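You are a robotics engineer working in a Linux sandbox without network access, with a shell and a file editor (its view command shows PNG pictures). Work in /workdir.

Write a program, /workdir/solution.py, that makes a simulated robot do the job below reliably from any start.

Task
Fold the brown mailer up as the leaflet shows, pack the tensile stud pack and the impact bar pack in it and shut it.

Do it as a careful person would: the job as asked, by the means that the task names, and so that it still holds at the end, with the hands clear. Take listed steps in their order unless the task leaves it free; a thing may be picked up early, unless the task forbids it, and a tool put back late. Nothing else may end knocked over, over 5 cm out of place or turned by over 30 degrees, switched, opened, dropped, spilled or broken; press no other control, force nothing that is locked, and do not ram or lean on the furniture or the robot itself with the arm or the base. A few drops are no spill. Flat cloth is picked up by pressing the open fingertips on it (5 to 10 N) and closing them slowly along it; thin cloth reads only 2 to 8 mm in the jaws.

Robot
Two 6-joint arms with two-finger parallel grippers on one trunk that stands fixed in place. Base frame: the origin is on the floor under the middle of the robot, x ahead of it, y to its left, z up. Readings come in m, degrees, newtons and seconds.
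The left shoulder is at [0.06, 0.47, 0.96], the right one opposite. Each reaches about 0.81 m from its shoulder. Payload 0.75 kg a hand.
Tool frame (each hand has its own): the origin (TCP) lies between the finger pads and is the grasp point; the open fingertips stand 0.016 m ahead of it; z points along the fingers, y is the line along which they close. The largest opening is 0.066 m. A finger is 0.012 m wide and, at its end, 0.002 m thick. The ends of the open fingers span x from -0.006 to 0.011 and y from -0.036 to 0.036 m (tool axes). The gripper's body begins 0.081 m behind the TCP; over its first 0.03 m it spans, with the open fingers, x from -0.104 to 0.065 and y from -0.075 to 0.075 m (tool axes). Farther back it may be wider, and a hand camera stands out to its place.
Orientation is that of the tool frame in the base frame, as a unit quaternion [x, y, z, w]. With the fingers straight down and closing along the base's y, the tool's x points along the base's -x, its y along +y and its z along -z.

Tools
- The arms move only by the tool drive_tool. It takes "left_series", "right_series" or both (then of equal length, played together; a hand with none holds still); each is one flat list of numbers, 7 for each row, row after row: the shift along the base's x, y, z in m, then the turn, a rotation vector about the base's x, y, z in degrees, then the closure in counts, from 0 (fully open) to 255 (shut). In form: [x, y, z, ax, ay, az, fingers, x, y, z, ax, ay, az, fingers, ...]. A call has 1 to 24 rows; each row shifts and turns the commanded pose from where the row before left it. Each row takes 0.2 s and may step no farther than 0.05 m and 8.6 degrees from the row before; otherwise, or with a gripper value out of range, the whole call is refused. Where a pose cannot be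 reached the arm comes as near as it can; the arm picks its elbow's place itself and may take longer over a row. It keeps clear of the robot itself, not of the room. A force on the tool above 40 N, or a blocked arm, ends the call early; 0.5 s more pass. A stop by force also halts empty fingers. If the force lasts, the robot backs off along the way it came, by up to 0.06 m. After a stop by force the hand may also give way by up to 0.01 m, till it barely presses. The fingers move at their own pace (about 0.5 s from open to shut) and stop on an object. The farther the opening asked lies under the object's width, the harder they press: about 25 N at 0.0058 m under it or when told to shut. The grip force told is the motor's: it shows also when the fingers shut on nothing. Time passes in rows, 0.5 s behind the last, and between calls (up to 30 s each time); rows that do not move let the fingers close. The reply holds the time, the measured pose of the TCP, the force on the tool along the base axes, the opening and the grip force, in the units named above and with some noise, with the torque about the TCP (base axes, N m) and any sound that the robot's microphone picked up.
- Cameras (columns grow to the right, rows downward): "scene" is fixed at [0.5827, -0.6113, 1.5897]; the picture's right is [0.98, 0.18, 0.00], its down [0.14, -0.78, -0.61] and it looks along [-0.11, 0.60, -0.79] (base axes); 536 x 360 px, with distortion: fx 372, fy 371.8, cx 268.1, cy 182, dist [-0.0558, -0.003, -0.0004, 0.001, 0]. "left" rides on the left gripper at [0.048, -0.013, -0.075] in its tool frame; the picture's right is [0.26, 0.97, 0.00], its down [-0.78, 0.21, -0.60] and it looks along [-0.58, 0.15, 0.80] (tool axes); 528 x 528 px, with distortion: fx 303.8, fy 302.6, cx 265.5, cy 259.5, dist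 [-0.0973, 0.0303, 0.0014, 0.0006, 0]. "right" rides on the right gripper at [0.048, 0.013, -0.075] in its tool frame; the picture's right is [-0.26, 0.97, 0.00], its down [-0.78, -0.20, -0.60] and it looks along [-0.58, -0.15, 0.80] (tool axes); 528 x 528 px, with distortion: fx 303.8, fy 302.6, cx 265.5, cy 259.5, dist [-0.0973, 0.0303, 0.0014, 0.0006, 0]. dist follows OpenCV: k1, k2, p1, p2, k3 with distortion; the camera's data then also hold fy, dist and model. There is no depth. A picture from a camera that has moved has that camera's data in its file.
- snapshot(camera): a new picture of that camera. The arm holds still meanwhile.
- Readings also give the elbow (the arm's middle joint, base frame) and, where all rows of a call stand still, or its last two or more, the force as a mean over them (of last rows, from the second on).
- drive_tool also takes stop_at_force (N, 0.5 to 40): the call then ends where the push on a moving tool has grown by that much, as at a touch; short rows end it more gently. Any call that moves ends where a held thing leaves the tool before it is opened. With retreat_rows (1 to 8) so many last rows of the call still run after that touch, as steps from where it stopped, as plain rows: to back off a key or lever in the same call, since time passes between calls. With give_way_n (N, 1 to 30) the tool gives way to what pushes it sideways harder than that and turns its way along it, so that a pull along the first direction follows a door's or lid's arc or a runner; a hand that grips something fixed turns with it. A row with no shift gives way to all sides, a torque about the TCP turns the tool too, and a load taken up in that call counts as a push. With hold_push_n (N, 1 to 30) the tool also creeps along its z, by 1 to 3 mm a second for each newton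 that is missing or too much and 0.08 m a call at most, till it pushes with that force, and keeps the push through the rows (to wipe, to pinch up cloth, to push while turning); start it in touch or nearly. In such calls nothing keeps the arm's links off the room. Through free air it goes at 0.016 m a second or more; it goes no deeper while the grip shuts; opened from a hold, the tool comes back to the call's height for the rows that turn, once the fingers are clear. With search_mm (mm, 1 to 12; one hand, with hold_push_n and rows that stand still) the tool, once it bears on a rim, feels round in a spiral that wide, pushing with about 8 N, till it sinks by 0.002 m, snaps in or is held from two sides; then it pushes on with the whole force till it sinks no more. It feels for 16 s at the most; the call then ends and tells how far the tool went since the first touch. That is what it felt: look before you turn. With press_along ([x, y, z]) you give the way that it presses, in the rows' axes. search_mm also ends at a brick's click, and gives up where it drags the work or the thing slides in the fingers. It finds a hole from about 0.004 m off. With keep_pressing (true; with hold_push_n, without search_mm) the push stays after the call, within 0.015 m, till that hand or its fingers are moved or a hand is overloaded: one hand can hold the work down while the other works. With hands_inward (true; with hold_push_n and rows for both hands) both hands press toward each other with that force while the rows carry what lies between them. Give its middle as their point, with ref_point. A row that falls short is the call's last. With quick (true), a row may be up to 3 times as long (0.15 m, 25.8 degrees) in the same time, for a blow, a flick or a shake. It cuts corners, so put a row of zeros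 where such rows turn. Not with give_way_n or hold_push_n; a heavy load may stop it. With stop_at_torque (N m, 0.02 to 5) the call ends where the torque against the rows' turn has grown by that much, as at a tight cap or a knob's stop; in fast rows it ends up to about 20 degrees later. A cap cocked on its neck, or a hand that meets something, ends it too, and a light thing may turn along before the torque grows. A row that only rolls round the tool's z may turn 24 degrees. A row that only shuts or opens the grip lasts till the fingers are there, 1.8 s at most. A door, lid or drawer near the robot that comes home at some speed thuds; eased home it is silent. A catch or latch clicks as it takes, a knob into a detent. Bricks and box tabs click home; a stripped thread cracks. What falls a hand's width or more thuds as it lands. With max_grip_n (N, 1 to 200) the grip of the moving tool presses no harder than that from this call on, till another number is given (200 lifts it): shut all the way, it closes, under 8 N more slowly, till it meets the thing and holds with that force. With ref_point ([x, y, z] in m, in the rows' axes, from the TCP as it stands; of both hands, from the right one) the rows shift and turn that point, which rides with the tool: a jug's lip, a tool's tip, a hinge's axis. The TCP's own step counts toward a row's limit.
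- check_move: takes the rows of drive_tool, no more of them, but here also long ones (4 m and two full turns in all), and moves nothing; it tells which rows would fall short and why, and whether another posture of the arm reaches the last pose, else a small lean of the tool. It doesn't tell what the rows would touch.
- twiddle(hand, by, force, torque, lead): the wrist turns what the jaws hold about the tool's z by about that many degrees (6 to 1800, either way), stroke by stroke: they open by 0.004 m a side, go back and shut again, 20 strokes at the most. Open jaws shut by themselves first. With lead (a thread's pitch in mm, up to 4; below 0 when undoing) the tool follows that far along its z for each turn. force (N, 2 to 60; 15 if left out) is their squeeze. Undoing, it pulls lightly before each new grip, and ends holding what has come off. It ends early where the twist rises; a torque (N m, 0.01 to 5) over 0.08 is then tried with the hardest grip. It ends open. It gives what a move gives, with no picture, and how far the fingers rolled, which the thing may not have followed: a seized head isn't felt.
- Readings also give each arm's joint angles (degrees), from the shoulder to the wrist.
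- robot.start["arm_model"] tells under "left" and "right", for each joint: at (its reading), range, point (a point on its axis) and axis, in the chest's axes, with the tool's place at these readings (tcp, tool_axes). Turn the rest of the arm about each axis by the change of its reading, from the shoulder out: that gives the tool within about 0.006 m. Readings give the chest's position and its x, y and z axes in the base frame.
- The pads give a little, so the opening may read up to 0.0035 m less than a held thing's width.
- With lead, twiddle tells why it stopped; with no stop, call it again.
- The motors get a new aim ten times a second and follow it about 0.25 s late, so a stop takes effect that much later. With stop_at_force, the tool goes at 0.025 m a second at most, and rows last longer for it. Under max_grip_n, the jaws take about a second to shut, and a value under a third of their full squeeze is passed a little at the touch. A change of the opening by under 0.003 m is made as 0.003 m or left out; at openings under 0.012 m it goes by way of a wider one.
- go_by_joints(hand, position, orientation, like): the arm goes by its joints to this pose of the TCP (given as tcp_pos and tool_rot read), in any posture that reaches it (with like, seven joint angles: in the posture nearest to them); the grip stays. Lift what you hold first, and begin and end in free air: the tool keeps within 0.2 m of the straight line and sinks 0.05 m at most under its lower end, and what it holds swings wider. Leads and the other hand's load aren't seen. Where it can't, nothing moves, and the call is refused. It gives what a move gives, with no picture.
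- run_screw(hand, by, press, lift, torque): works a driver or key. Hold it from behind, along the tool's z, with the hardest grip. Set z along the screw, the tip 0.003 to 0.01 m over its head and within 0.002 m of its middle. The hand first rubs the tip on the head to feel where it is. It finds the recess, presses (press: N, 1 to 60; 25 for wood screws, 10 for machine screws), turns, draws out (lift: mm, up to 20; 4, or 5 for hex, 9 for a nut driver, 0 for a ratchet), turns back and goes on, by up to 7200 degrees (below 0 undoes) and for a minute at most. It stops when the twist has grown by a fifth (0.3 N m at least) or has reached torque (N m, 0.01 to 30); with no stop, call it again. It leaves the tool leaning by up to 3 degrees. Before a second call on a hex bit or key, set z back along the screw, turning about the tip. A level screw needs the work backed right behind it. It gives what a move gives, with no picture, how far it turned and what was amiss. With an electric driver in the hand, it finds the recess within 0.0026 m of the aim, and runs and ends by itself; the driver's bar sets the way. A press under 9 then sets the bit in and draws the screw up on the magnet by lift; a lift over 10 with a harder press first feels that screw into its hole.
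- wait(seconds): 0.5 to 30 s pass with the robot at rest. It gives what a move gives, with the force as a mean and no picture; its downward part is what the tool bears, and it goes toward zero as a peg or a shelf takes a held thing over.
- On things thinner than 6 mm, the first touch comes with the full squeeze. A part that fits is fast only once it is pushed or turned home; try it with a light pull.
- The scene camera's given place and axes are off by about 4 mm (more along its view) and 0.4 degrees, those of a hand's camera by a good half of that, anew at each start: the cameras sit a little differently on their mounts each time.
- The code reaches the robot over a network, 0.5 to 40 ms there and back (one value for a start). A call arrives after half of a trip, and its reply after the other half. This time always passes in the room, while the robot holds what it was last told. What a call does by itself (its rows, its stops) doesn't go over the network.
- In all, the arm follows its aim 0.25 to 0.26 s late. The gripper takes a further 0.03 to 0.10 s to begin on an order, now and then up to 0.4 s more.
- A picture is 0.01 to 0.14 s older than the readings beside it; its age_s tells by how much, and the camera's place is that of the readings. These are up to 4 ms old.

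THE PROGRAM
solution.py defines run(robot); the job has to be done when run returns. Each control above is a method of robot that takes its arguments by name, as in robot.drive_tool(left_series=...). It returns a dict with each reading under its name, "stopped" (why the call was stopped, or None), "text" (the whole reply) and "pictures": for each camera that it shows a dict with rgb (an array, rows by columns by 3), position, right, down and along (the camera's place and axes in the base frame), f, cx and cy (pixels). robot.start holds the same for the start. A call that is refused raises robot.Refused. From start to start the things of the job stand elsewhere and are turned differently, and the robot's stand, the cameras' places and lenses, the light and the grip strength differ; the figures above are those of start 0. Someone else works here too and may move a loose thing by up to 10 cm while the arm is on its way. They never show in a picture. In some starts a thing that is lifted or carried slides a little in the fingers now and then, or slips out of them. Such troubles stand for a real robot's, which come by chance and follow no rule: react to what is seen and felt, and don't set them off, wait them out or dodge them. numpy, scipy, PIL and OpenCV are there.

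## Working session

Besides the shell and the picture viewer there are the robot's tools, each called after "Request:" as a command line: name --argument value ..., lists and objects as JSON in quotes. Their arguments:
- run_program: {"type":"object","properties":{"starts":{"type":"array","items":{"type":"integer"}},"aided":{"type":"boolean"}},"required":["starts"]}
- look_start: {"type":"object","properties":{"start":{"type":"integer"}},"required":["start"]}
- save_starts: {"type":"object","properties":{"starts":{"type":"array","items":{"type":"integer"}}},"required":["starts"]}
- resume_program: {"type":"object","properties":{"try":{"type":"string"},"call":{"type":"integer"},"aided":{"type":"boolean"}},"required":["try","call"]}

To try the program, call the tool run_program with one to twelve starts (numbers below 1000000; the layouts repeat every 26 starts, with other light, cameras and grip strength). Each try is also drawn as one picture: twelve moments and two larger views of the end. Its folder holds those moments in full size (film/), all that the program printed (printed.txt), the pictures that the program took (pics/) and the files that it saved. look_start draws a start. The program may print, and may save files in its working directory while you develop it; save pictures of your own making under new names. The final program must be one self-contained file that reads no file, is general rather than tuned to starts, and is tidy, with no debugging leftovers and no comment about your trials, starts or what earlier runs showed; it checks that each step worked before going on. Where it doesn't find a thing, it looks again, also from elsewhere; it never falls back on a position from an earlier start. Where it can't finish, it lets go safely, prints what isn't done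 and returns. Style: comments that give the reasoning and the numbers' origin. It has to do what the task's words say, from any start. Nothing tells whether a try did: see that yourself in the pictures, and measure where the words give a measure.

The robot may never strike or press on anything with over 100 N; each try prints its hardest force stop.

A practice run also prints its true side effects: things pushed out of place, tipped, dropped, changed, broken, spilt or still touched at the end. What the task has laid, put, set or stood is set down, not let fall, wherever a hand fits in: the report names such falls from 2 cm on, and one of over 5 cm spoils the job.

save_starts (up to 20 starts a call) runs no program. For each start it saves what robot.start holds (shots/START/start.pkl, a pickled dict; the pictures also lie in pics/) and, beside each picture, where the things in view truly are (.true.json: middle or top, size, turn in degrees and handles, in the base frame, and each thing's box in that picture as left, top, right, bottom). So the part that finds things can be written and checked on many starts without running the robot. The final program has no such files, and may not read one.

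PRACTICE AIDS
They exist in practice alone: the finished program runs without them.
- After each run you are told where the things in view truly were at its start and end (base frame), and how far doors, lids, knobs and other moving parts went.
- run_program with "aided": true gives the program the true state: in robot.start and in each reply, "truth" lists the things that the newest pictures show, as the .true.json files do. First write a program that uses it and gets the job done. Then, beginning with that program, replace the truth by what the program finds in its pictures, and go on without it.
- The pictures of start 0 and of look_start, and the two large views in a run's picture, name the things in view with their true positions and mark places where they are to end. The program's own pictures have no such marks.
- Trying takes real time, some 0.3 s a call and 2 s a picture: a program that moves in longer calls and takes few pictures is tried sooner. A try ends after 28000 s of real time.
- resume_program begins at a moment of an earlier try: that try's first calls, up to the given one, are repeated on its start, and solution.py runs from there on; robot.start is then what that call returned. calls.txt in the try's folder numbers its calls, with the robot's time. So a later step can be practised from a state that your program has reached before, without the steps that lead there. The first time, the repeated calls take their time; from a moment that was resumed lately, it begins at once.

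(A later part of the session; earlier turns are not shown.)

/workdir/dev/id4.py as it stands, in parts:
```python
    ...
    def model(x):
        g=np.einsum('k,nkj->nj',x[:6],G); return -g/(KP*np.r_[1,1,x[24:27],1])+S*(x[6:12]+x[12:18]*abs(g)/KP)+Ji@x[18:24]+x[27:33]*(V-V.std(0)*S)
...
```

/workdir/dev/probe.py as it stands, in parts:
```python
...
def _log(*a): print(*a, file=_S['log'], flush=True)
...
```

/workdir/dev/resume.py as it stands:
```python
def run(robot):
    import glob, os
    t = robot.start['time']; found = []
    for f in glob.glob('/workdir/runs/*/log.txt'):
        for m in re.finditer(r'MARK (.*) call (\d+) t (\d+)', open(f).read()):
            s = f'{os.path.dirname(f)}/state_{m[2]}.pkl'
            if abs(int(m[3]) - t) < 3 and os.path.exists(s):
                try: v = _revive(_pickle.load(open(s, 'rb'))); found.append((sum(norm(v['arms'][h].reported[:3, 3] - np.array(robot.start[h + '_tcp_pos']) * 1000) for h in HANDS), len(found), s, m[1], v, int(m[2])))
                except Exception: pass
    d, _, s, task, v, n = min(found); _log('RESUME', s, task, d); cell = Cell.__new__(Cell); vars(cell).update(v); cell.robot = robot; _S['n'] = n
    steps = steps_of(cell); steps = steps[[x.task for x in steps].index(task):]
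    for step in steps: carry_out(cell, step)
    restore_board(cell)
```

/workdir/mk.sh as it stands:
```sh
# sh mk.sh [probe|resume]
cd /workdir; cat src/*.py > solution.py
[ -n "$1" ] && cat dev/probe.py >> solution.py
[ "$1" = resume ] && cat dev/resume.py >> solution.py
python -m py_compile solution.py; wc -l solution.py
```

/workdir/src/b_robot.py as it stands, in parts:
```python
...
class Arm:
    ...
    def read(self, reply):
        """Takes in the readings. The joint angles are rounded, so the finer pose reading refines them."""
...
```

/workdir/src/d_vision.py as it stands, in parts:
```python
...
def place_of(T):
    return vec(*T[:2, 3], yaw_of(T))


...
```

```bash
cd /workdir && cat dev/dry2.py dev/probe.py dev/off.py; cat src/j_job.py
```

```text
# plans a whole job for ideal arms: python dry2.py LAYOUT...
import sys,pickle,json,os,time,glob,traceback,numpy as np
os.makedirs('/tmp/dry2',exist_ok=True); os.chdir('/tmp/dry2')
exec(compile(''.join(open(f).read() for f in sorted(glob.glob('/workdir/src/*.py'))),'/tmp/dry2/all.py','exec'))
OUT=[]
class Fake:
    class Refused(Exception): pass
def _drive(s,rows,**k):
    for h in rows: a=s.arms[h]; a.q=a.q_goal.copy()
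Cell.drive=_drive; Cell.call=Cell.snapshot=Cell.anchor=Arm.learn=lambda *a,**k:None
def look(cell,ranges=None,hands=HANDS,**k):
    for h in hands: a=cell.arms[h]; a.q=a.q_goal=a.chain.posture(PARK[h]); a.closure=0; a.push=ZERO
glance=check_board=lambda *a:None
def clicked(c): return True
def see_pack(c,P): P.seen=True; P.pose=upright((*P.centre[:2],rest_height(c,P.centre)),yaw_of(P.pose)); look(c,hands=['right'])
def see_at_hand(c,P): c.arms['right'].opening=P.width; return True
Hand.pinch=lambda *a:None
_plan=Hand.plan
def plan(s,*a,**k):
    r=_plan(s,*a,**k)
    if r.cost>60: OUT.append(f'{sys._getframe(1).f_code.co_name}:{r.cost:.0f}')
    return r
Hand.plan=plan
_cm=choose_move
def choose_move(c,p): m=_cm(c,p); OUT.append(f'{m.kind}-{m.pack.name[0]}{m.cost:.0f}'); return m
_rec=recover
def recover(c,x): e=sys.exc_info(); OUT.append(f'FAIL({e[1]} {[f.name for f in traceback.extract_tb(e[2])][1:4]})'); _rec(c,x)
_mr=make_room
def make_room(c): _mr(c); OUT.append(f'room{folding_room(c.board):.0f}')
def world(n):
    r=Fake(); r.start=pickle.load(open(f'/workdir/shots/{n%26}/start.pkl','rb')); c=Cell(r); look(c)
    T={t['name']:t for t in json.load(open(f'/workdir/shots/{n%26}/pics/000_scene.true.json'))['things']}; m=T['brown mailer']
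    X=shift([*np.random.default_rng(n).normal(0,4,2),0]); c.box=X@c.lying_at(m['centre'][0]*1000,m['centre'][1]*1000,m['yaw'])
    c.mat=X@pickle.load(open('/workdir/dev/mats.pkl','rb'))[n%26]; x,y,a=pickle.load(open('/workdir/dev/boards.pkl','rb'))[n%26]; c.board=c.board_home=X@upright((x,y,748),a); c.packs=the_packs()
    for P in c.packs: P.pose=X@upright(np.array(T[P.name]['centre'])*1000,T[P.name]['yaw']); P.seen=True
    return c
for n in map(int,sys.argv[1:]):
    OUT.clear(); t=time.time(); c=world(n)
    try:
        for s in steps_of(c):
            if os.environ.get('ONLY')=='ready' and s.needed: break
            carry_out(c,s)
        restore_board(c); end='ok'
    except Setback as e: end=f'STOPPED {s.task}: {e}'
    print(n,end,round(time.time()-t),*OUT,flush=True)


# ---- development probe (not part of the final program) ----
import sys as _sys, pickle as _pickle, traceback as _tb, time as _time
_S = dict(n=0, truth={}, t=0, log=open('log.txt', 'a'))
def _log(*a): print(*a, file=_S['log'], flush=True)
def _who():
    f = _sys._getframe(2); out = []
    while f and len(out) < 3:
        if f.f_code.co_name not in ('drive', 'move', 'to', 'follow', '_drive', '_call', 'call', 'attempt', 'repeat_until', '<lambda>', '_carry_out', 'carry_out', 'run', '<module>', '<genexpr>', '<listcomp>') and f.f_code.co_filename == _log.__code__.co_filename:
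            out.append(f'{f.f_code.co_name}:{f.f_lineno}')
        f = f.f_back
    return '<'.join(out)
_call0 = Cell.call
def _call(self, control, **k):
    r = _call0(self, control, **k); _S['n'] += 1; _S['t'] = r.get('time', _S['t'])
    for t in r.get('truth', []): _S['truth'][t['name']] = t
    odd = [l for l in r['text'].split('\n') if l.startswith('heard') or 'out of reach' in l]
    if r.get('stopped') or odd: _log('  !!', _S['n'], r.get('stopped'), *[l[:200] for l in odd])
    if control == 'drive_tool':
        _log(_S['n'], _who(), *[f"{h[0]} {Hand(self, h).point.round(1)} e{(Hand(self, h).point - Hand(self, h).aim).round(1)} F{Hand(self, h).force.round(1)} w{self.arms[h].opening:.0f}" for h in HANDS if h + '_series' in k])
    return r
Cell.call = _call
def _state(cell):
    out = f"box {place_of(cell.box).round(1)} " + ' '.join(f"{''.join(w[0] for w in n.split()) if ' ' in n else n}={a:.0f}" for n, a in cell.angles.items() if abs(a) > 3)
    m = _S['truth'].get('brown mailer')
    if m: out += f"\n      TRUE {(np.array(m['centre'][:2]) * 1000).round(1)} {m['yaw']} tilt {m['tilt']} " + ' '.join(f"{n[13:]}={t['now']:.0f}" for n, t in _S['truth'].items() if n.startswith('brown mailer') and 'now' in t and abs(t['now']) > 3)
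    return out
_look0 = look
def look(cell, *a, **k): _look0(cell, *a, **k); _log('  look', _S['n'], _state(cell))
_see0 = see_pack
def see_pack(cell, pack):
    _see0(cell, pack); t = _S['truth'].get(pack.name)
    _log('  see', pack.name[:3], pack.centre.round(), round(yaw_of(pack.pose)), 'in box', apply(inverse(cell.box), pack.centre).round(), 'mat', apply(inverse(cell.mat), pack.centre).round(), 'board', place_of(cell.board).round(), t and ('TRUE', (np.array(t['centre']) * 1000).round(), t['yaw'], t['tilt']))
_hand0 = see_at_hand
def see_at_hand(cell, pack):
    T = pack.pose; ok = _hand0(cell, pack); _log('  at hand', ok, difference(T, pack.pose).round(1)); return ok
_choose0 = choose_move
def choose_move(cell, pack):
    m = _choose0(cell, pack); _log('move', m.kind, m.pack.name[:3], round(m.cost), m.goal[:3, 3].round(), round(yaw_of(m.goal))); return m
_recover0 = recover
def recover(cell, creases):
    e = _sys.exc_info(); _log('FAILED', _S['n'], e[1], [f'{f.name}:{f.lineno}' for f in _tb.extract_tb(e[2])][1:]); _recover0(cell, creases)
_letgo0 = let_go
def let_go(cell):
    e = _sys.exc_info()
    if e[0] and not issubclass(e[0], Setback): _log('CRASH', _tb.format_exc())
    _letgo0(cell)
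_carry_out0 = carry_out
def carry_out(cell, step):
    def action(c): _log('=====', step.task, 'call', _S['n'], 't', round(_S['t'])); step.action(c)
    try:
        with open(f"state_{_S['n']}.pkl", 'wb') as f: f.write(_pickle.dumps(_plain({k: v for k, v in vars(cell).items() if k != 'robot'})))
        _log('MARK', step.task, 'call', _S['n'], 't', round(_S['t']))
    except Exception as e: _log('no state', e)
    _carry_out0(cell, step._replace(action=action)); _log('DONE' if step.done() else 'SKIPPED', step.task)
def _plain(v):
    if isinstance(v, dict): return {k: _plain(x) for k, x in v.items()}
    if isinstance(v, list): return [_plain(x) for x in v]
    if isinstance(v, (Arm, Chain, Camera, Pack)): return {'__class__': type(v).__name__, **_plain(vars(v))}
    return v
def _revive(v):
    if isinstance(v, list): return [_revive(x) for x in v]
    if not isinstance(v, dict): return v
    v = {k: _revive(x) for k, x in v.items()}
    if '__class__' not in v: return v
    c = globals()[v.pop('__class__')]; o = c.__new__(c); vars(o).update(v); return o
"""offline helpers: load a state and rebuild cameras from saved pictures"""
import sys, os, json, pickle, glob, cv2, numpy as np
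src=''.join(open(f).read() for f in sorted(glob.glob('/workdir/src/*.py')))
exec(compile(src,'sol','exec'),globals())
def _revive(v):
    if isinstance(v, list): return [_revive(x) for x in v]
    if not isinstance(v, dict): return v
    v = {k: _revive(x) for k, x in v.items()}
    if '__class__' not in v: return v
    c = globals()[v.pop('__class__')]; o = c.__new__(c); vars(o).update(v); return o
def state(d,n):
    cell=Cell.__new__(Cell); vars(cell).update(_revive(pickle.load(open(f'{d}/state_{n}.pkl','rb')))); return cell
def picture(d,n):
    j=json.load(open(f'{d}/pics/{n}.json')); j['rgb']=cv2.imread(f'{d}/pics/{n}.png')[...,::-1].copy(); return j
def cam(cell,d,n,opening=OPEN):
    p=picture(d,n); name=n.split('_')[1]; c=Camera(p)
    if name=='scene': c.pose=cell.scene_correction@c.pose
    else:
        arm=cell.arms[name]
        first=Camera(picture(d,'000_'+name)) if os.path.exists(f'{d}/pics/000_{name}.json') else arm.camera
        if not hasattr(arm,'mount0'):
            # nominal mount from the stated figures
            s=1 if name=='right' else -1
            arm.mount0=pose(nearest_rotation(np.column_stack([(-.26*s,.97,0),(-.78,-.205*s,-.6),(-.58,-.15*s,.8)])),(48,13*s,-75))
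            arm.mount0=pose(arm.camera_mount[:3,:3],arm.mount0[:3,3])
        T=c.pose@inverse(arm.mount0); q=arm.nominal.solve(T,arm.nominal.posture(T))[0]
        T=arm.chain.pose(q+arm.offset); c.pose=T@arm.camera_mount; c.hand=name; c.tool=T
        c.clear_pixels=pixels_beside_fingers(c,T,opening)
    c.image=cv2.GaussianBlur(p['rgb'].astype(np.float32),(0,0),.7); c.rgb=p['rgb']; return c
def draw(c,*models,size=400,text=''):
    im=c.rgb[...,::-1].copy()
    for m,col in zip(models,((0,255,255),(255,0,255),(255,255,0))):
        s=sights(m,c)
        if s is not None:
            for p in s.pixels: cv2.circle(im,tuple(int(v) for v in p),1,col,-1)
    k=size/im.shape[1]; im=cv2.resize(im,None,fx=k,fy=k); o=np.zeros((size,size,3),np.uint8); o[:im.shape[0]]=im[:size]; cv2.putText(o,text,(5,15),0,.5,(0,255,255),1); return o
def sheet(ims,path='/tmp/m.png',n=4):
    ims=list(ims)
    while len(ims)%n: ims.append(ims[0]*0)
    cv2.imwrite(path,np.vstack([np.hstack(ims[i:i+n]) for i in range(0,len(ims),n)]))
# ----------------------------------------------------------------------------------------------------------------------
# The job
# ----------------------------------------------------------------------------------------------------------------------

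# A step names what it does, how to see that it is done, the stage that the mailer is positioned for first, and the
# creases that may have changed if it goes wrong. A step that only eases later ones isn't needed.
Step = namedtuple('Step', 'task action done stage creases needed', defaults=(None, (), True))


def steps_of(cell):
    def beyond(angle, *names):
        return min(cell.angles[name] for name in names) > angle

    def walls_held():  # ears that are folded in keep their walls up
        return any(beyond(40, ear) for ear in EARS)

    def room_made():
        return folding_room(cell.board) > 0 or distance(cell.board, cell.board_home) > 22

    steps = [Step('make room', make_room, room_made, needed=False)]
    steps += [Step(f'bring the {pack.name} within reach', partial(fetch, pack=pack), partial(getattr, pack, 'handy'),
                   needed=False) for pack in sorted(cell.packs, key=lambda pack: norm(pack.centre - SHOULDER['right']))]
    steps += [Step('loosen the front wall', loosen_front, partial(beyond, 7, 'front'), 'loosen', ('front',)),
              Step('raise the back wall', raise_back, lambda: beyond(70, 'back') or walls_held(), 'back',
                   ('back', 'lid')),
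              Step('raise the front wall', raise_front, lambda: beyond(72, 'front') or walls_held(), 'front',
                   ('front',))]
    steps += [Step(f'fold the {side.hand} ears in', partial(fold_ears, side=side),
                   lambda side=side: not open_ears(cell, side), 'sides', side.ears) for side in (RIGHT, LEFT)]
    steps += [Step(f'roll the {side.hand} wall in', partial(latch_side, side=side),
                   lambda side=side: side.hand in cell.latched, 'sides', side.walls) for side in (RIGHT, LEFT)]
    steps += [Step(f'pack the {pack.name}', partial(fetch, pack=pack), partial(getattr, pack, 'packed'), 'close')
              for pack in cell.packs]
    return steps + [
        Step('fold the wings in', fold_wings, lambda: beyond(25, 'lid') and beyond(70, *WINGS), 'close',
             ('lid',) + WINGS),
        Step('lower the lid', lower_lid, partial(beyond, 42, 'lid'), None, ('lid',), needed=False),
        Step('tuck the flap in', tuck_in, partial(beyond, 80, 'tuck'), None, ('lid', 'tuck')),
        Step('shut the lid', press_lid_home, lambda: cell.lid_pressed and beyond(177 - cell.angles['back'], 'lid'),
             None, ('lid',))]


def let_go(cell):
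    """Takes the push off both hands, opens what they pinch, and draws them back; upward if nothing else works."""
    def free(hand, way):
        arm = hand.arm
        arm.q_goal, arm.push = arm.q, ZERO
        attempt(cell.drive, {hand.name: [arm.row()]})
        if arm.pinching:
            hand.release(min(OPEN, arm.opening + 12))
        hand.leave(way)

    cell.holder, stuck = None, [Hand(cell, name) for name in HANDS]
    for way in (None, None, EZ * 60):
        stuck = [hand for hand in stuck if not attempt(free, hand, way)]


def recover(cell, creases):
    """After a setback, finds out what has become of the mailer and of the creases that were being worked on."""
    let_go(cell)
    options = dict(ranges={name: (cell.angles[name] - 40, cell.angles[name] + 40, 3) for name in creases})
    for side in SIDES:
        if creases == side.walls and cell.angles[side.outer] > 80:
            options = dict(either=(side.rolled, side.sprung))
    need(any(attempt(look, cell, slack=18, **options) for _ in range(3)), 'the hands cannot get clear to look')


def carry_out(cell, step):
    cell.ease, cell.wariness, trouble = 1., 0, 'the card does not stay'
    for _ in range(4 if step.needed else 2):
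        if step.done():
            return
        creases = ()
        try:
            if step.stage:
                position(cell, step.stage)
            creases = step.creases
            step.action(cell)
        except (Setback, cell.robot.Refused) as setback:
            trouble = setback
            recover(cell, creases)
    need(step.done() or not step.needed, trouble)


def take_stock(cell):
    survey(cell)
    cell.packs = the_packs()
    for pack in cell.packs:
        pack.pose = cell.board
        see_pack(cell, pack)
    cell.board_home = cell.board
    look(cell)


def run(robot):
    cell, steps = Cell(robot), None
    try:
        take_stock(cell)
        steps = steps_of(cell)
        while steps:
            carry_out(cell, steps[0])
            steps.pop(0)
    except Exception as error:  # whatever has gone wrong, the hands mustn't be left on the work
        undone = 'the whole job' if steps is None else '; '.join(step.task for step in steps if step.needed)
        print(f'Stopped: {error}. Not done: {undone}.')
        with suppress(robot.Refused):
            let_go(cell)
        return
    if not attempt(restore_board, cell):
        let_go(cell)
    print('The mailer is folded, packed and shut.')
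```

```bash
cd /workdir && python - <<'E'
p='dev/probe.py'; s=open(p).read()
if '_fit0' not in s:
    s=s.replace("_see0 = see_pack\n","""_fit0 = fit
def fit(model, *a, **k):
    r = _fit0(model, *a, **k); who = _sys._getframe(1).f_code.co_name
    if who in ('fitted', 'track'): _log('    share', who, round(float(r), 2), getattr(model, 'edges_seen', None), place_of(model.pose).round(1))
    return r
_see0 = see_pack
""")
    open(p,'w').write(s)
E
grep -n "sections" -B3 -A3 src/d_vision.py | head -40
export OMP_NUM_THREADS=1; (python dev/dry2.py 6 10 > /tmp/a.txt 2>&1 & python dev/dry2.py 9 11 > /tmp/b.txt 2>&1; wait); cat /tmp/a.txt /tmp/b.txt
```

```text
49-
50-def pixels_beside_fingers(camera, tool, opening):
51-    """A mask of what a hand camera's own fingers leave free, with 7 pixels to spare."""
52:    sections = ((17, (-1, 10.5), 3), (-12, (-13, 16), 14), (-48, (-28, 24), 28), (-75, (-28, 24), 28))
53:    corners = vec(*[(x, y + opening / 2, z) for z, xs, thickness in sections for x in xs for y in (-1, thickness)])
54-    body = np.linspace(corners[:, None], corners[None], 9).reshape(-1, 3)
55-    mask = np.ones(camera.size[::-1], np.uint8)
56-    for sign in (1, -1):
6 ok 120 aside-i3 in-i8 aside-t11 in-t28 roll_side:71 in-t31 in-i10
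10 ok 98 in-t31 aside-i14 in-i4 in-t40 in-i7
9 ok 105 in-i15 aside-t38 in-t36 roll_side:68 aside-t5 in-t34 in-i19
11 ok 94 nudge-i3 in-i22 nudge-t72 aside-t17 in-t33 roll_side:61 in-t36 in-i15
```

```bash
cd /workdir && cat src/b_robot.py
```

```text
# ----------------------------------------------------------------------------------------------------------------------
# The arms
# ----------------------------------------------------------------------------------------------------------------------

HANDS = ('left', 'right')
OTHER = {'left': 'right', 'right': 'left'}
SHOULDER = {'left': vec(60, 470, 960), 'right': vec(60, -470, 960)}
JOINTS = [0, 1, 3, 4, 5, 6]  # of the seven joints in the readings, the third never moves
OPEN = 66.
TIP = vec(4.5, 0, 16)  # the middle between the fingertips, in the tool frame
DOWN = frame(-EZ, EY)
PARK = {'left': pose(DOWN, (330, 300, 1020)), 'right': pose(DOWN, (330, -300, 1020))}  # out of the scene camera's way

# The servos act as springs with dry friction. These figures per joint are fitted to how far the joints trail their aim.
STIFFNESS = vec(1.45, 4.6, 4.3, .5, 1.25, .2)  # N m per degree
SAG = vec(0, .118, .132, .36, .36, 0)  # degrees per N m of the links' weight
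FRICTION = vec(.305, .219, .391, .111, .096, .324)  # degrees of lag without load
LOAD_FRICTION = vec(0, .4, .11, .3, .26, 0)  # more degrees of lag for each degree of sag
SERVO_NOISE = vec(.09, .1, .15, .2, .17, .22)  # degrees that this model leaves unexplained


def closure_for(opening):
    return float(np.clip(255 * (1 - opening / OPEN), 0, 255))


class Chain:
    """An arm's kinematics, from robot.start['arm_model']."""

    def __init__(self, model, chest):
        self.zero = np.array(model['at'])[JOINTS]
        self.limits = np.array(model['range'])[JOINTS]
        self.points = np.array(model['point'])[JOINTS] * 1000 + chest
        self.axes = np.array([unit(model['axis'][j]) for j in JOINTS])
        self.tool = pose(nearest_rotation(np.array(model['tool_axes']).T), np.array(model['tcp']) * 1000 + chest)

    def moved(self, T):
        chain = copy.copy(self)
        chain.points, chain.axes, chain.tool = apply(T, self.points), self.axes @ T[:3, :3].T, T @ self.tool
        return chain

    def links(self, q):
        """The tool's pose, and a point on and the direction of each joint's axis."""
        T, points, axes = IDENTITY, [], []
        for point, axis, angle in zip(self.points, self.axes, q - self.zero):
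            points.append(apply(T, point))
            axes.append(T[:3, :3] @ axis)
            T = T @ about(point, axis * angle)
        return T @ self.tool, np.array(points), np.array(axes)

    def pose(self, q):
        return self.links(q)[0]

    def jacobian(self, q):
        T, points, axes = self.links(q)
        return T, np.vstack([np.radians(np.cross(axes, T[:3, 3] - points).T), axes.T])

    def levers(self, q, point):
        """Each joint's torque (N m) for a newton along x, y and z at a point of the tool."""
        T, points, axes = self.links(q)
        return np.cross(axes, apply(T, point) - points) / 1000

    def weight_torques(self, q):
        """Upper arm, forearm and hand count as point masses of 0.8, 1.11 and 1.12 kg."""
        T, points, axes = self.links(q)
        upper = unit(points[2] - points[1])
        masses = ((points[1] + 226 * upper - 24 * np.cross(axes[1], upper), .8, 1),
                  (points[2] + (points[4] - points[2]) * .49, 1.11, 2), (apply(T, (0, 0, -106)), 1.12, 5))
        return sum((np.cross(centre - points, -EZ * 9.81e-3 * mass) * axes).sum(1) * (np.arange(6) <= last_joint)
                   for centre, mass, last_joint in masses)

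    def solve(self, target, q):
        """The joint angles near q that reach the target, and the error that is left."""
        for _ in range(60):
            T, J = self.jacobian(q)
            error = difference(T, target)
            if abs(error).max() < 1e-3:
                break
            step = np.linalg.solve(J.T @ J + 1e-4 * np.eye(6), J.T @ error)
            q = q + step / max(1, abs(step).max() / 15)
        return q, abs(error).max()

    def postures(self, T):
        """Closed form for many tool poses at once: joint angles, wrist and elbow points, and the reach to spare."""
        tool, points, axes = self.links(np.zeros(6))
        shoulder, ahead = points[1], np.cross(axes[1], EZ)
        upper, fore = points[2] - shoulder, points[4] - points[2]
        a, b = norm(upper), norm(fore)
        wrist = T[:, :3, :3] @ apply(inverse(tool), points[4]) + T[:, :3, 3]
        d = wrist - shoulder
        azimuth = np.degrees(np.arctan2(d @ axes[1], d @ ahead))
        level = np.hypot(d @ axes[1], d @ ahead)
        span, dip = np.hypot(level, d[:, 2]), np.arctan2(-d[:, 2], level)
        upper_dip = dip - np.arccos(np.clip((span ** 2 + a * a - b * b) / (2 * span * a), -1, 1))
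        fore_dip = dip + np.arccos(np.clip((span ** 2 + b * b - a * a) / (2 * span * b), -1, 1))
        upper_turn = np.degrees(upper_dip - np.arctan2(-upper[2], upper @ ahead))
        fore_turn = np.degrees(fore_dip - np.arctan2(-fore[2], fore @ ahead))
        waist = spin(EZ, azimuth)
        E = np.column_stack([axes[3], axes[4], np.cross(axes[3], axes[4])])
        M = E.T @ np.swapaxes(waist @ spin(axes[1], fore_turn), 1, 2) @ T[:, :3, :3] @ tool[:3, :3].T @ E
        roll_pitch_roll = np.degrees([np.arctan2(M[:, 1, 0], -M[:, 2, 0]), np.arccos(np.clip(M[:, 0, 0], -1, 1)),
                                      np.arctan2(M[:, 0, 1], M[:, 0, 2])])
        q = np.column_stack([azimuth * axes[0][2], upper_turn, fore_turn - upper_turn, *roll_pitch_roll])
        elbow = shoulder + a * (np.cos(upper_dip)[:, None] * (waist @ ahead) - np.sin(upper_dip)[:, None] * EZ)
        return q, wrist, elbow, a + b - span

    def posture(self, T):
        return self.postures(T[None])[0][0]


class Arm:
    """One arm. The joints are commanded ahead of their goal by what sag, friction and a wanted push will take."""

    def __init__(self, hand, start):
        self.hand = hand
        self.nominal = self.chain = Chain(start['arm_model'][hand], np.array(start['chest position']) * 1000)
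        self.offset = np.zeros(6)  # true joint angles less their readings; `chain` and `offset` get calibrated
        self.read(start)
        self.camera = Camera(start['pictures'][hand])
        self.camera_mount = inverse(self.reported) @ self.camera.pose
        self.sent = self.command = self.reported  # the robot's commanded pose now, and after the rows being built
        self.q_goal, self.closure = self.q, 0
        self.point, self.push = TIP, ZERO  # the point of the tool at work, and the force that it is to exert
        self.pinching = False
        self.adrift = False  # whether `sent` has become uncertain
        # A Kalman filter for each joint follows its bias (degrees) and its friction (a factor on the model's).
        self.servo = np.c_[np.zeros(6), np.ones(6)]
        self.servo_cov = np.tile(np.diag([.2, .25]) ** 2, (6, 1, 1))
        self.friction = FRICTION
        self.q_stuck = self.q  # where each joint last came to rest
        self.direction, self.stroke, self.travelled = np.zeros(6), np.zeros(6), 0.

    def read(self, reply):
        """Takes in the readings. The joint angles are rounded, so the finer pose reading refines them."""
        R = Rotation.from_quat(reply[self.hand + '_tool_rot']).as_matrix()
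        self.reported = pose(R, np.array(reply[self.hand + '_tcp_pos']) * 1000)
        q = np.array(reply[self.hand + '_joint angles'])[JOINTS]
        T, J = self.nominal.jacobian(q)
        weight = vec(10, 10, 10, 15, 15, 15)  # one over the readings' steps, like the 30 of the joints below
        J = J * weight[:, None]
        self.q = q + np.linalg.solve(J.T @ J + 30 ** 2 * np.eye(6), J.T @ (difference(T, self.reported) * weight))
        self.opening, self.squeeze = reply[self.hand + '_grip_width'] * 1000, reply[self.hand + '_grip_force']

    @property
    def pose(self):
        return self.chain.pose(self.q + self.offset)

    @property
    def goal(self):
        return self.chain.pose(self.q_goal + self.offset)

    @property
    def goal_opening(self):
        return OPEN * (1 - self.closure / 255)

    @property
    def miss(self):
        return norm(apply(self.pose, TIP) - apply(self.goal, TIP))

    @property
    def force(self):
        """The force exerted, from the joints' deflection. Each joint counts by how well its friction is known."""
        weight = 1 / (STIFFNESS * vec(.15, .5, .4, .3, .25, .3))
        levers = self.chain.levers(self.q + self.offset, self.point) * weight[:, None]
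        return self.push + np.linalg.lstsq(levers, STIFFNESS * (self.q_goal - self.q) * weight, rcond=None)[0]

    def row_to_pose(self, T):
        q, error = self.chain.solve(T, self.q_goal + self.offset)
        q = q - self.offset
        need(error < .5 and not outside(q, *self.chain.limits.T).any(), f'the {self.hand} arm cannot reach there')
        return self.row_to_joints(q)

    def row_to_joints(self, q):
        """Friction opposes each joint's last motion, so this keeps track of its direction."""
        step = q - self.q_stuck
        moves = abs(step) > (.03, .03, .04, .1, .1, .2)
        direction = np.where(moves, np.sign(step), self.direction)
        self.stroke = np.where(direction == self.direction, self.stroke, 0) + abs(step) * moves
        self.direction, self.q_stuck = direction, np.where(moves, q, self.q_stuck)
        self.travelled += abs(q - self.q_goal)[:5].max()
        self.q_goal = q
        return self.row()

    def row(self):
        """The commanded pose and closure that bring about the present goal and push."""
        q = self.q_goal + self.offset
        give = self.chain.levers(q, self.point) @ self.push / STIFFNESS
        sag = -SAG * self.chain.weight_torques(q)
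        self.friction = self.direction * (FRICTION + LOAD_FRICTION * abs(sag + give * SAG * STIFFNESS))
        self.command = self.nominal.pose(self.q_goal + sag + self.servo[:, 0] + self.friction * self.servo[:, 1] + give)
        return self.same_row()

    def same_row(self):
        return self.command, self.closure

    def halt(self):
        """At a stop the robot drops its command and holds the arm where it is."""
        self.sent = self.nominal.pose(self.q - SAG * self.chain.weight_torques(self.q + self.offset))
        self.adrift = True

    def rest(self):
        self.q_goal = self.q_stuck = self.q
        self.push, self.stroke, self.command = ZERO, np.zeros(6), self.sent

    def learn(self):
        """Updates the servo model after a move through free air."""
        self.adrift |= bool(self.miss > 14 or abs(self.servo[:, 0]).max() > 1.5)  # more than friction explains
        if not self.adrift:
            self.servo_cov[:, 0, 0] += min(self.travelled, 60) * .0005 + .0002  # the bias changes with the posture
            self.travelled = 0.
            for j in np.flatnonzero(self.stroke > .3):  # only a joint that has broken loose shows its friction
                H, P = vec(1, self.friction[j]), self.servo_cov[j]
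                gain = P @ H / (H @ P @ H + SERVO_NOISE[j] ** 2)
                self.servo[j] += gain * np.clip(self.q_goal[j] - self.q[j], -.8, .8)
                P -= np.outer(gain, H @ P)
        self.q_stuck, self.stroke = self.q, np.zeros(6)

    def anchor(self, T):
        """Starts afresh from a commanded pose that is known exactly."""
        self.sent, self.adrift = T, False
        self.rest()
        self.servo[:, 0] = self.servo_cov[:, 0] = self.servo_cov[:, :, 0] = 0
        self.servo_cov[:, 0, 0] = .2 ** 2


# ----------------------------------------------------------------------------------------------------------------------
# The robot and what it knows of its workplace
# ----------------------------------------------------------------------------------------------------------------------

BENCH_HEIGHT = 741.4  # of the blank's mid-plane, as a first guess for the calibration
MAT_SIZE = vec(400, 400)
BOARD_SIZE = vec(150, 200, 10)
BENCH_EDGE, BENCH_END = -235, 600  # y and x of the bench's edges from the middle of the mat, which is square to them
ROWS_PER_CALL, ROW_SHIFT, ROW_TURN, ROW_TIME = 24, 49., 8.5, .2  # just within the limits of drive_tool

Goal = namedtuple('Goal', 'pose force opening', defaults=(None, None))  # a force is in the box frame; None keeps it
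Solid = namedtuple('Solid', 'pose half_size')


class Cell:
    def __init__(self, robot):
        self.robot = robot
        self.arms = {hand: Arm(hand, robot.start) for hand in HANDS}
        self.scene_correction = IDENTITY  # leads from the scene camera's given pose to its calibrated one
        self.box = upright((0, 0, BENCH_HEIGHT), 0)
        self.angles = dict.fromkeys(CREASES, 0.)
        self.mat = self.board = self.board_home = None  # poses of their top faces
        self.board_pushed = ZERO
        self.packs = []
        self.latched = set()  # the sides whose tabs are home, by their hands
        self.clicks = 0
        self.tab_presses = 0
        self.lid_pressed = False
        self.holder = None  # the hand that holds the mailer while the other works, and its downward push
        self.carrying = False
        # After a stop by force the step goes on more gently, after a row that fell short with wider margins.
        self.ease, self.wariness = 1., 0

    def lying_at(self, x, y, yaw):
        return upright((x, y, self.box[2, 3]), yaw)

    def angles_with(self, changes):
        return {**self.angles, **changes}

    def tall_things(self):
        """The leaflet's stand rises from just behind the mat and leans back by 25 degrees."""
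        if self.mat is None:
            return []
        return [Solid(self.mat @ pose(rot(-25 * EX), (0, 216, 0)) @ shift((0, 50, 148)), vec(300, 50, 150))]

    def low_things(self):
        if self.board is None:
            return []
        board = Solid(self.board @ shift(-EZ * BOARD_SIZE / 2), BOARD_SIZE / 2)
        return [board] + [pack.solid for pack in self.packs if pack.seen and not pack.packed]

    def call(self, control, **arguments):
        reply = getattr(self.robot, control)(**arguments)
        if 'left_tcp_pos' in reply:
            for arm in self.arms.values():
                arm.read(reply)
        self.clicks += sum(line.count('click') for line in reply['text'].split('\n') if line.startswith('heard'))
        return reply

    def wait(self, seconds):
        self.call('wait', seconds=seconds)

    def drive(self, rows, **options):
        """Plays each hand's rows (commanded pose, closure), cut into steps and calls of the allowed size."""
        paths = {hand: [(self.arms[hand].sent, 0)] for hand in rows}
        length = 0
        for row in zip(*rows.values()):
            steps = np.array([difference(path[-1][0], T) for path, (T, _) in zip(paths.values(), row)])
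            parts = int(max(norm(steps[:, :3], axis=1).max() / ROW_SHIFT, norm(steps[:, 3:], axis=1).max() / ROW_TURN))
            parts += 1
            length += parts
            for path, (T, closure) in zip(paths.values(), row):
                path += [(between(path[-1][0], T, (k + 1) / parts), closure) for k in range(parts)]
        for first in range(0, length, ROWS_PER_CALL):
            last = min(first + ROWS_PER_CALL, length)
            series = {hand + '_series': self.series(path[first:last + 1]) for hand, path in paths.items()}
            reply = self.call('drive_tool', **series, **options)
            for hand, path in paths.items():
                self.arms[hand].sent = path[last][0]
            left_over = self.after_stop(reply, paths, first, length) or self.after_shortfall(reply, paths, first)
            if left_over:
                return self.drive(left_over, **options)

    @staticmethod
    def series(path):
        return [float(x) for (A, _), (B, closure) in zip(path, path[1:])
                for x in (*(difference(A, B) / (1000, 1000, 1000, 1, 1, 1)).round(7), closure)]

    def after_stop(self, reply, paths, first, length):
        """Card that slides out from between the jaws also stops a call; then the remaining rows are returned."""
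        reason = reply['stopped']
        if not reason:
            return None
        for arm in self.arms.values():
            arm.halt()
        if 'held thing' in reason and not self.carrying:
            k = min(first + int(re.search(r'row (\d+)', reason)[1]) + 1, length)
            return {hand: paths[hand][k:] if hand in paths else [arm.same_row()] * (length + 1 - k)
                    for hand, arm in self.arms.items()}
        for arm in self.arms.values():
            arm.rest()
        self.ease = max(.7, self.ease * .87)
        raise Setback(reason.split(';')[0])

    def after_shortfall(self, reply, paths, first):
        """A row that falls short ends its call. Near a joint limit that is slight, and the remaining rows follow."""
        shortfalls = re.findall(r'(left|right) hand out of reach[^(]*\(row (\d+): ([^;]*); '
                                r'short by ([\d.]+) m and ([\d.]+) deg', reply['text'])
        if not shortfalls:
            return None
        k = first + int(shortfalls[0][1])
        for hand, path in paths.items():
            self.arms[hand].sent = path[k][0]
        slight = True
        for hand, _, why, metres, degrees in shortfalls:
            arm = self.arms[hand]
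            back = difference(arm.sent, paths[hand][k - 1][0])
            way, turn = (v * min(1, most / (norm(v) + 1e-9))
                         for v, most in ((back[:3], float(metres) * 1000), (back[3:], float(degrees))))
            arm.sent, arm.adrift = pose(rot(turn) @ arm.sent[:3, :3], arm.sent[:3, 3] + way), True
            slight &= 'posture' in why and float(metres) < .004 and float(degrees) < 7
        if slight:
            return {hand: path[k + 1:] for hand, path in paths.items()}
        for hand in paths:
            self.arms[hand].rest()
        self.wariness += 6
        raise Setback('a row fell short: ' + shortfalls[0][2])

    def move(self, goals, speed=150., turn=30., hold=0, free=False):
        """Moves each hand's working point straight from goal to goal. `free` says that it ends touching nothing."""
        rows = {hand: [] for hand in goals}
        for leg in zip(*goals.values()):
            legs = [(self.arms[hand], self.arms[hand].goal, goal) for hand, goal in zip(goals, leg)]
            seconds = max(max(norm(apply(goal.pose, TIP) - apply(start, TIP)) / speed,
                              norm(difference(start, goal.pose)[3:]) / turn) for _, start, goal in legs)
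            count = max(1, int(np.ceil(seconds / ROW_TIME - 1e-6)))
            for arm, start, goal in legs:
                push, closure, point = arm.push, arm.closure, shift(arm.point)
                for share in np.arange(1, count + 1) / count:
                    if goal.force is not None:
                        arm.push = push + share * (self.box[:3, :3] @ goal.force - push)
                    if goal.opening is not None:
                        arm.closure = closure + share * (closure_for(goal.opening) - closure)
                    T = between(start @ point, goal.pose @ point, share) @ inverse(point)
                    rows[arm.hand].append(arm.row_to_pose(T))
                    if self.holder and self.holder[0] not in goals:
                        # The holder takes up most of the sideways push, and the mat's friction the rest.
                        holder = self.arms[self.holder[0]]
                        holder.push = -EZ * self.holder[1] - .7 * arm.push * LEVEL
                        rows.setdefault(holder.hand, []).append(holder.row())
        self.drive({hand: row + [self.arms[hand].same_row()] * hold for hand, row in rows.items()})
        if free:
            for hand in goals:
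                self.arms[hand].learn()

    def anchor(self, hand):
        """Rows are relative, so a doubt about the commanded pose stays until go_by_joints sets it outright."""
        arm = self.arms[hand]
        here = arm.reported
        for way in (EZ * 15, -here[:3, 2] * 30, (EZ + unit(SHOULDER[hand] - here[:3, 3])) * 30):
            T = shift(way) @ here
            try:
                self.call('go_by_joints', hand=hand, position=(T[:3, 3] / 1000).tolist(),
                          orientation=Rotation.from_matrix(T[:3, :3]).as_quat().tolist(),
                          like=np.insert(arm.q, 2, 0).tolist())
            except self.robot.Refused:
                continue
            return arm.anchor(T)

    def hand_camera(self, hand, T, opening=OPEN):
        """A hand's camera with the tool at T, and what hides its view."""
        arm, other = self.arms[hand], self.arms[OTHER[hand]]
        camera = copy.copy(arm.camera)
        camera.hand, camera.pose = hand, T @ arm.camera_mount
        camera.clear_pixels = pixels_beside_fingers(camera, T, opening)
        camera.blockers = swept_balls(other, [(other.pose, other.opening)])
        return camera

    def snapshot(self, name):
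        picture = self.call('snapshot', camera=name)['pictures'][name]
        if name in self.arms:
            arm = self.arms[name]
            camera = self.hand_camera(name, arm.pose, arm.opening)
            camera.q = arm.q
        else:
            camera = Camera(picture)
            camera.pose = self.scene_correction @ camera.pose
            camera.blockers = np.vstack([swept_balls(arm, [(arm.pose, arm.opening)]) for arm in self.arms.values()])
        camera.image = cv2.GaussianBlur(picture['rgb'].astype(np.float32), (0, 0), .7)  # against the grain
        return camera
```

```bash
cd /workdir && python - <<'E'
p='src/d_vision.py'; s=open(p).read()
s=s.replace("    sections = ((17, (-1, 10.5), 3)","    # Cuts through a finger, each with its z, its span of x and its thickness.\n    sections = ((17, (-1, 10.5), 3)")
open(p,'w').write(s)
E
sh mk.sh probe
```

```text
3558 solution.py
```

Request:
run_program --starts '[166,167,168,169,170,171,172,173,174,175,176,177]' --aided true

```text
start 166: the program ran to its end; ended at 1882 s after 981 calls; force stops 0; side effects: none; picture: runs/112_start166/film.png
truly, at the start (base frame, m): brown mailer middle [0.34, 0.02, 0.741], turned -8.0 degrees; tensile stud pack middle [0.594, -0.153, 0.756], turned 65.0 degrees; brown mailer inside top [0.34, 0.024, 0.743], turned -8.0 degrees; impact bar pack middle [0.681, -0.193, 0.756], turned 65.0 degrees; brown mailer front wall middle [0.327, -0.07, 0.741], turned to 0.0 degrees (shut 90.0, open 0.0); brown mailer right front ear middle [0.449, -0.085, 0.741], turned to -0.0 degrees (shut 90.0, open 0.0); brown mailer back wall middle [0.352, 0.111, 0.741], turned to -0.0 degrees (shut 90.0, open 0.0); brown mailer lid middle [0.364,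 0.199, 0.741], turned to -0.0 degrees (shut 90.0, open 0.0); brown mailer left back ear middle [0.23, 0.126, 0.741], turned to 0.0 degrees (shut 90.0, open 0.0); brown mailer left lid wing middle [0.256, 0.215, 0.741], turned to 0.0 degrees (shut 90.0, open 0.0); brown mailer right back ear middle [0.473, 0.093, 0.741], turned to 0.0 degrees (shut 90.0, open 0.0); brown mailer left outer wall middle [0.213, 0.038, 0.741], turned to 0.0 degrees (shut 90.0, open 0.0); brown mailer left front ear middle [0.206, -0.052, 0.741], turned to -0.0 degrees (shut 90.0, open 0.0); brown mailer right lid wing middle [0.472, 0.186, 0.741], turned to 0.0 degrees (shut 90.0, open 0.0); brown mailer right outer wall middle [0.466, 0.003, 0.741], turned to 0.0 degrees (shut 90.0, open 0.0); brown mailer left wall top middle [0.18, 0.042, 0.741], turned to 0.0 degrees (shut 90.0, open 0.0)
truly, at the end (base frame, m): brown mailer left wall top middle [0.354, 0.138, 0.801], turned to 80.0 degrees (shut 90.0, open 0.0); brown mailer left outer wall middle [0.353, 0.141, 0.771], turned to 89.6 degrees (shut 90.0, open 0.0); brown mailer left lid wing middle [0.354, 0.13, 0.776], turned to 89.0 degrees (shut 90.0, open 0.0); brown mailer left inner wall middle [0.354, 0.134, 0.773], turned to 99.2 degrees (shut 90.0, open 0.0); brown mailer right wall top middle [0.374, -0.051, 0.801], turned to 80.5 degrees (shut 90.0, open 0.0); brown mailer lid middle [0.364, 0.044, 0.798], turned to 91.0 degrees (shut 90.0, open 0.0); brown mailer right outer wall middle [0.374, -0.054, 0.771], turned to 89.6 degrees (shut 90.0, open 0.0); brown mailer right inner wall middle [0.373, -0.047, 0.773], turned to 98.7 degrees (shut 90.0, open 0.0); brown mailer front wall middle [0.302, 0.037, 0.771],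 turned to 89.2 degrees (shut 90.0, open 0.0); brown mailer back wall middle [0.424, 0.05, 0.771], turned to 91.2 degrees (shut 90.0, open 0.0); mailer leaflet middle [0.707, 0.352, 0.873], turned -61.0 degrees; dispatch board middle [0.637, -0.173, 0.744], turned 65.0 degrees
truly, parts that move: brown mailer front wall turns from 90 (shut) to 0 (open) degrees: 0 at the start, 0 to 144.5 on the way, 89.2 at the end; brown mailer right front ear turns from 90 (shut) to 0 (open) degrees: -0 at the start, -21.7 to 150.2 on the way, 89.5 at the end; brown mailer back wall turns from 90 (shut) to 0 (open) degrees: -0 at the start, -0 to 146.4 on the way, 91.2 at the end; brown mailer lid turns from 90 (shut) to 0 (open) degrees: -0 at the start, -38.7 to 91 on the way, 91 at the end; brown mailer left back ear turns from 90 (shut) to 0 (open) degrees: 0 at the start, -27.5 to 152.3 on the way, 89.6 at the end; brown mailer left lid wing turns from 90 (shut) to 0 (open) degrees: 0 at the start, -0.5 to 91.9 on the way, 89 at the end; brown mailer right back ear turns from 90 (shut) to 0 (open) degrees: 0 at the start, -27.5 to 147.8 on the way, 89.6 at the end; brown mailer left outer wall turns from 90 (shut) to 0 (open) degrees: 0 at the start, 0 to 90.5 on the way, 89.6 at the end
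The mailer is folded, packed and shut.

start 167: the program ran to its end; ended at 1638 s after 831 calls; force stops 0; side effects: none; picture: runs/112_start167/film.png
truly, at the start (base frame, m): brown mailer middle [0.355, 0.146, 0.741], turned -78.0 degrees; tensile stud pack middle [0.649, -0.082, 0.756], turned -69.0 degrees; brown mailer inside top [0.359, 0.147, 0.743], turned -78.0 degrees; impact bar pack middle [0.559, -0.116, 0.756], turned -69.0 degrees; brown mailer left outer wall middle [0.328, 0.271, 0.741], turned to 0.0 degrees (shut 90.0, open 0.0); brown mailer back wall middle [0.444, 0.166, 0.741], turned to -0.0 degrees (shut 90.0, open 0.0); brown mailer left back ear middle [0.417, 0.285, 0.741], turned to 0.0 degrees (shut 90.0, open 0.0); brown mailer left wall top middle [0.321, 0.303, 0.741], turned to 0.0 degrees (shut 90.0, open 0.0); brown mailer front wall middle [0.267, 0.127, 0.741], turned to 0.0 degrees (shut 90.0, open 0.0); brown mailer left front ear middle [0.241, 0.246, 0.741], turned to -0.0 degrees (shut 90.0, open 0.0); brown mailer left inner wall middle [0.314, 0.335, 0.741], turned to 0.0 degrees (shut 90.0, open 0.0); brown mailer lid middle [0.532, 0.185, 0.741], turned to -0.0 degrees (shut 90.0, open 0.0); brown mailer left lid wing middle [0.509, 0.292, 0.741], turned to 0.0 degrees (shut 90.0, open 0.0); brown mailer right outer wall middle [0.383, 0.021, 0.741], turned to 0.0 degrees (shut 90.0, open 0.0); brown mailer right back ear middle [0.469, 0.046, 0.741], turned to 0.0 degrees (shut 90.0, open 0.0); brown mailer right front ear middle [0.294, 0.008, 0.741], turned to -0.0 degrees (shut 90.0, open 0.0)
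truly, at the end (base frame, m): brown mailer left wall top middle [0.382, 0.157, 0.801], turned to 80.3 degrees (shut 90.0, open 0.0); brown mailer left outer wall middle [0.382, 0.16, 0.771], turned to 89.6 degrees (shut 90.0, open 0.0); brown mailer left lid wing middle [0.383, 0.149, 0.776], turned to 89.0 degrees (shut 90.0, open 0.0); brown mailer left inner wall middle [0.383, 0.153, 0.773], turned to 98.9 degrees (shut 90.0, open 0.0); brown mailer lid middle [0.393, 0.062, 0.798], turned to 90.9 degrees (shut 90.0, open 0.0); brown mailer front wall middle [0.331, 0.055, 0.771], turned to 89.1 degrees (shut 90.0, open 0.0); brown mailer right wall top middle [0.403, -0.033, 0.801], turned to 80.4 degrees (shut 90.0, open 0.0); brown mailer back wall middle [0.453, 0.069, 0.771], turned to 91.3 degrees (shut 90.0, open 0.0); brown mailer right outer wall middle [0.404, -0.036, 0.771], turned to 89.6 degrees (shut 90.0, open 0.0); brown mailer right inner wall middle [0.403, -0.029, 0.773], turned to 98.9 degrees (shut 90.0, open 0.0); dispatch board middle [0.604, -0.099, 0.744], turned -69.0 degrees; mailer leaflet middle [0.66, 0.533, 0.873], turned -40.0 degrees
truly, parts that move: brown mailer left outer wall turns from 90 (shut) to 0 (open) degrees: 0 at the start, 0 to 90.5 on the way, 89.6 at the end; brown mailer back wall turns from 90 (shut) to 0 (open) degrees: -0 at the start, -0 to 146.3 on the way, 91.3 at the end; brown mailer left back ear turns from 90 (shut) to 0 (open) degrees: 0 at the start, -27.8 to 156 on the way, 89.6 at the end; brown mailer left wall top turns from 90 (shut) to 0 (open) degrees: 0 at the start, 0 to 98.2 on the way, 80.3 at the end; brown mailer front wall turns from 90 (shut) to 0 (open) degrees: 0 at the start, -2.6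 to 146.5 on the way, 89.1 at the end; brown mailer left front ear turns from 90 (shut) to 0 (open) degrees: -0 at the start, -26.7 to 155 on the way, 89.5 at the end; brown mailer left inner wall turns from 90 (shut) to 0 (open) degrees: 0 at the start, -0.1 to 106.6 on the way, 98.9 at the end; brown mailer lid turns from 90 (shut) to 0 (open) degrees: -0 at the start, -36.5 to 90.9 on the way, 90.9 at the end
The mailer is folded, packed and shut.

start 168: the program ran to its end; ended at 1462 s after 712 calls; force stops 0; side effects: none; picture: runs/112_start168/film.png
truly, at the start (base frame, m): brown mailer middle [0.276, 0.062, 0.741], turned -38.0 degrees; tensile stud pack middle [0.641, -0.17, 0.756], turned -107.0 degrees; brown mailer inside top [0.279, 0.066, 0.743], turned -38.0 degrees; impact bar pack middle [0.549, -0.141, 0.756], turned -107.0 degrees; brown mailer back wall middle [0.332, 0.135, 0.741], turned to -0.0 degrees (shut 90.0, open 0.0); brown mailer right back ear middle [0.428, 0.059, 0.741], turned to 0.0 degrees (shut 90.0, open 0.0); brown mailer lid middle [0.386, 0.205, 0.741], turned to -0.0 degrees (shut 90.0, open 0.0); brown mailer right outer wall middle [0.377, -0.016, 0.741], turned to 0.0 degrees (shut 90.0, open 0.0); brown mailer right lid wing middle [0.473, 0.14, 0.741], turned to 0.0 degrees (shut 90.0, open 0.0); brown mailer left back ear middle [0.234, 0.208, 0.741], turned to 0.0 degrees (shut 90.0, open 0.0); brown mailer right wall top middle [0.403, -0.036, 0.741], turned to 0.0 degrees (shut 90.0, open 0.0); brown mailer front wall middle [0.221, -0.009, 0.741], turned to 0.0 degrees (shut 90.0, open 0.0); brown mailer left outer wall middle [0.175, 0.141, 0.741], turned to 0.0 degrees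 (shut 90.0, open 0.0); brown mailer left lid wing middle [0.301, 0.273, 0.741], turned to 0.0 degrees (shut 90.0, open 0.0); brown mailer right inner wall middle [0.429, -0.056, 0.741], turned to 0.0 degrees (shut 90.0, open 0.0); brown mailer right front ear middle [0.318, -0.083, 0.741], turned to -0.0 degrees (shut 90.0, open 0.0)
truly, at the end (base frame, m): brown mailer left wall top middle [0.359, 0.158, 0.801], turned to 80.0 degrees (shut 90.0, open 0.0); brown mailer left outer wall middle [0.358, 0.162, 0.771], turned to 89.6 degrees (shut 90.0, open 0.0); brown mailer left lid wing middle [0.359, 0.151, 0.776], turned to 89.0 degrees (shut 90.0, open 0.0); brown mailer left inner wall middle [0.359, 0.155, 0.773], turned to 99.2 degrees (shut 90.0, open 0.0); brown mailer lid middle [0.369, 0.064, 0.798], turned to 91.0 degrees (shut 90.0, open 0.0); brown mailer right wall top middle [0.379, -0.031, 0.801], turned to 80.1 degrees (shut 90.0, open 0.0); brown mailer front wall middle [0.307, 0.057, 0.771], turned to 89.1 degrees (shut 90.0, open 0.0); brown mailer tuck flap middle [0.31, 0.058, 0.77], turned to 88.6 degrees (shut 90.0, open 0.0); brown mailer back wall middle [0.429, 0.07, 0.771], turned to 91.3 degrees (shut 90.0, open 0.0); brown mailer right outer wall middle [0.379, -0.034, 0.771], turned to 89.6 degrees (shut 90.0, open 0.0); brown mailer right inner wall middle [0.378, -0.027, 0.773], turned to 99.1 degrees (shut 90.0, open 0.0); mailer leaflet middle [0.647, 0.425, 0.873], turned -55.0 degrees; dispatch board middle [0.595, -0.155, 0.744], turned -107.0 degrees
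truly, parts that move: brown mailer back wall turns from 90 (shut) to 0 (open) degrees: -0 at the start, -0 to 146.5 on the way, 91.3 at the end; brown mailer right back ear turns from 90 (shut) to 0 (open) degrees: 0 at the start, -27.9 to 148.9 on the way, 89.6 at the end; brown mailer lid turns from 90 (shut) to 0 (open) degrees: -0 at the start, -44.6 to 91 on the way, 91 at the end; brown mailer right outer wall turns from 90 (shut) to 0 (open) degrees: 0 at the start, 0 to 90.4 on the way, 89.6 at the end; brown mailer right lid wing turns from 90 (shut) to 0 (open) degrees: 0 at the start, 0 to 92 on the way, 89 at the end; brown mailer left back ear turns from 90 (shut) to 0 (open) degrees: 0 at the start, -27.9 to 152.2 on the way, 89.6 at the end; brown mailer right wall top turns from 90 (shut) to 0 (open) degrees: 0 at the start, 0 to 98.3 on the way, 80.1 at the end; brown mailer front wall turns from 90 (shut) to 0 (open) degrees: 0 at the start, 0 to 145.9 on the way, 89.1 at the end
The mailer is folded, packed and shut.

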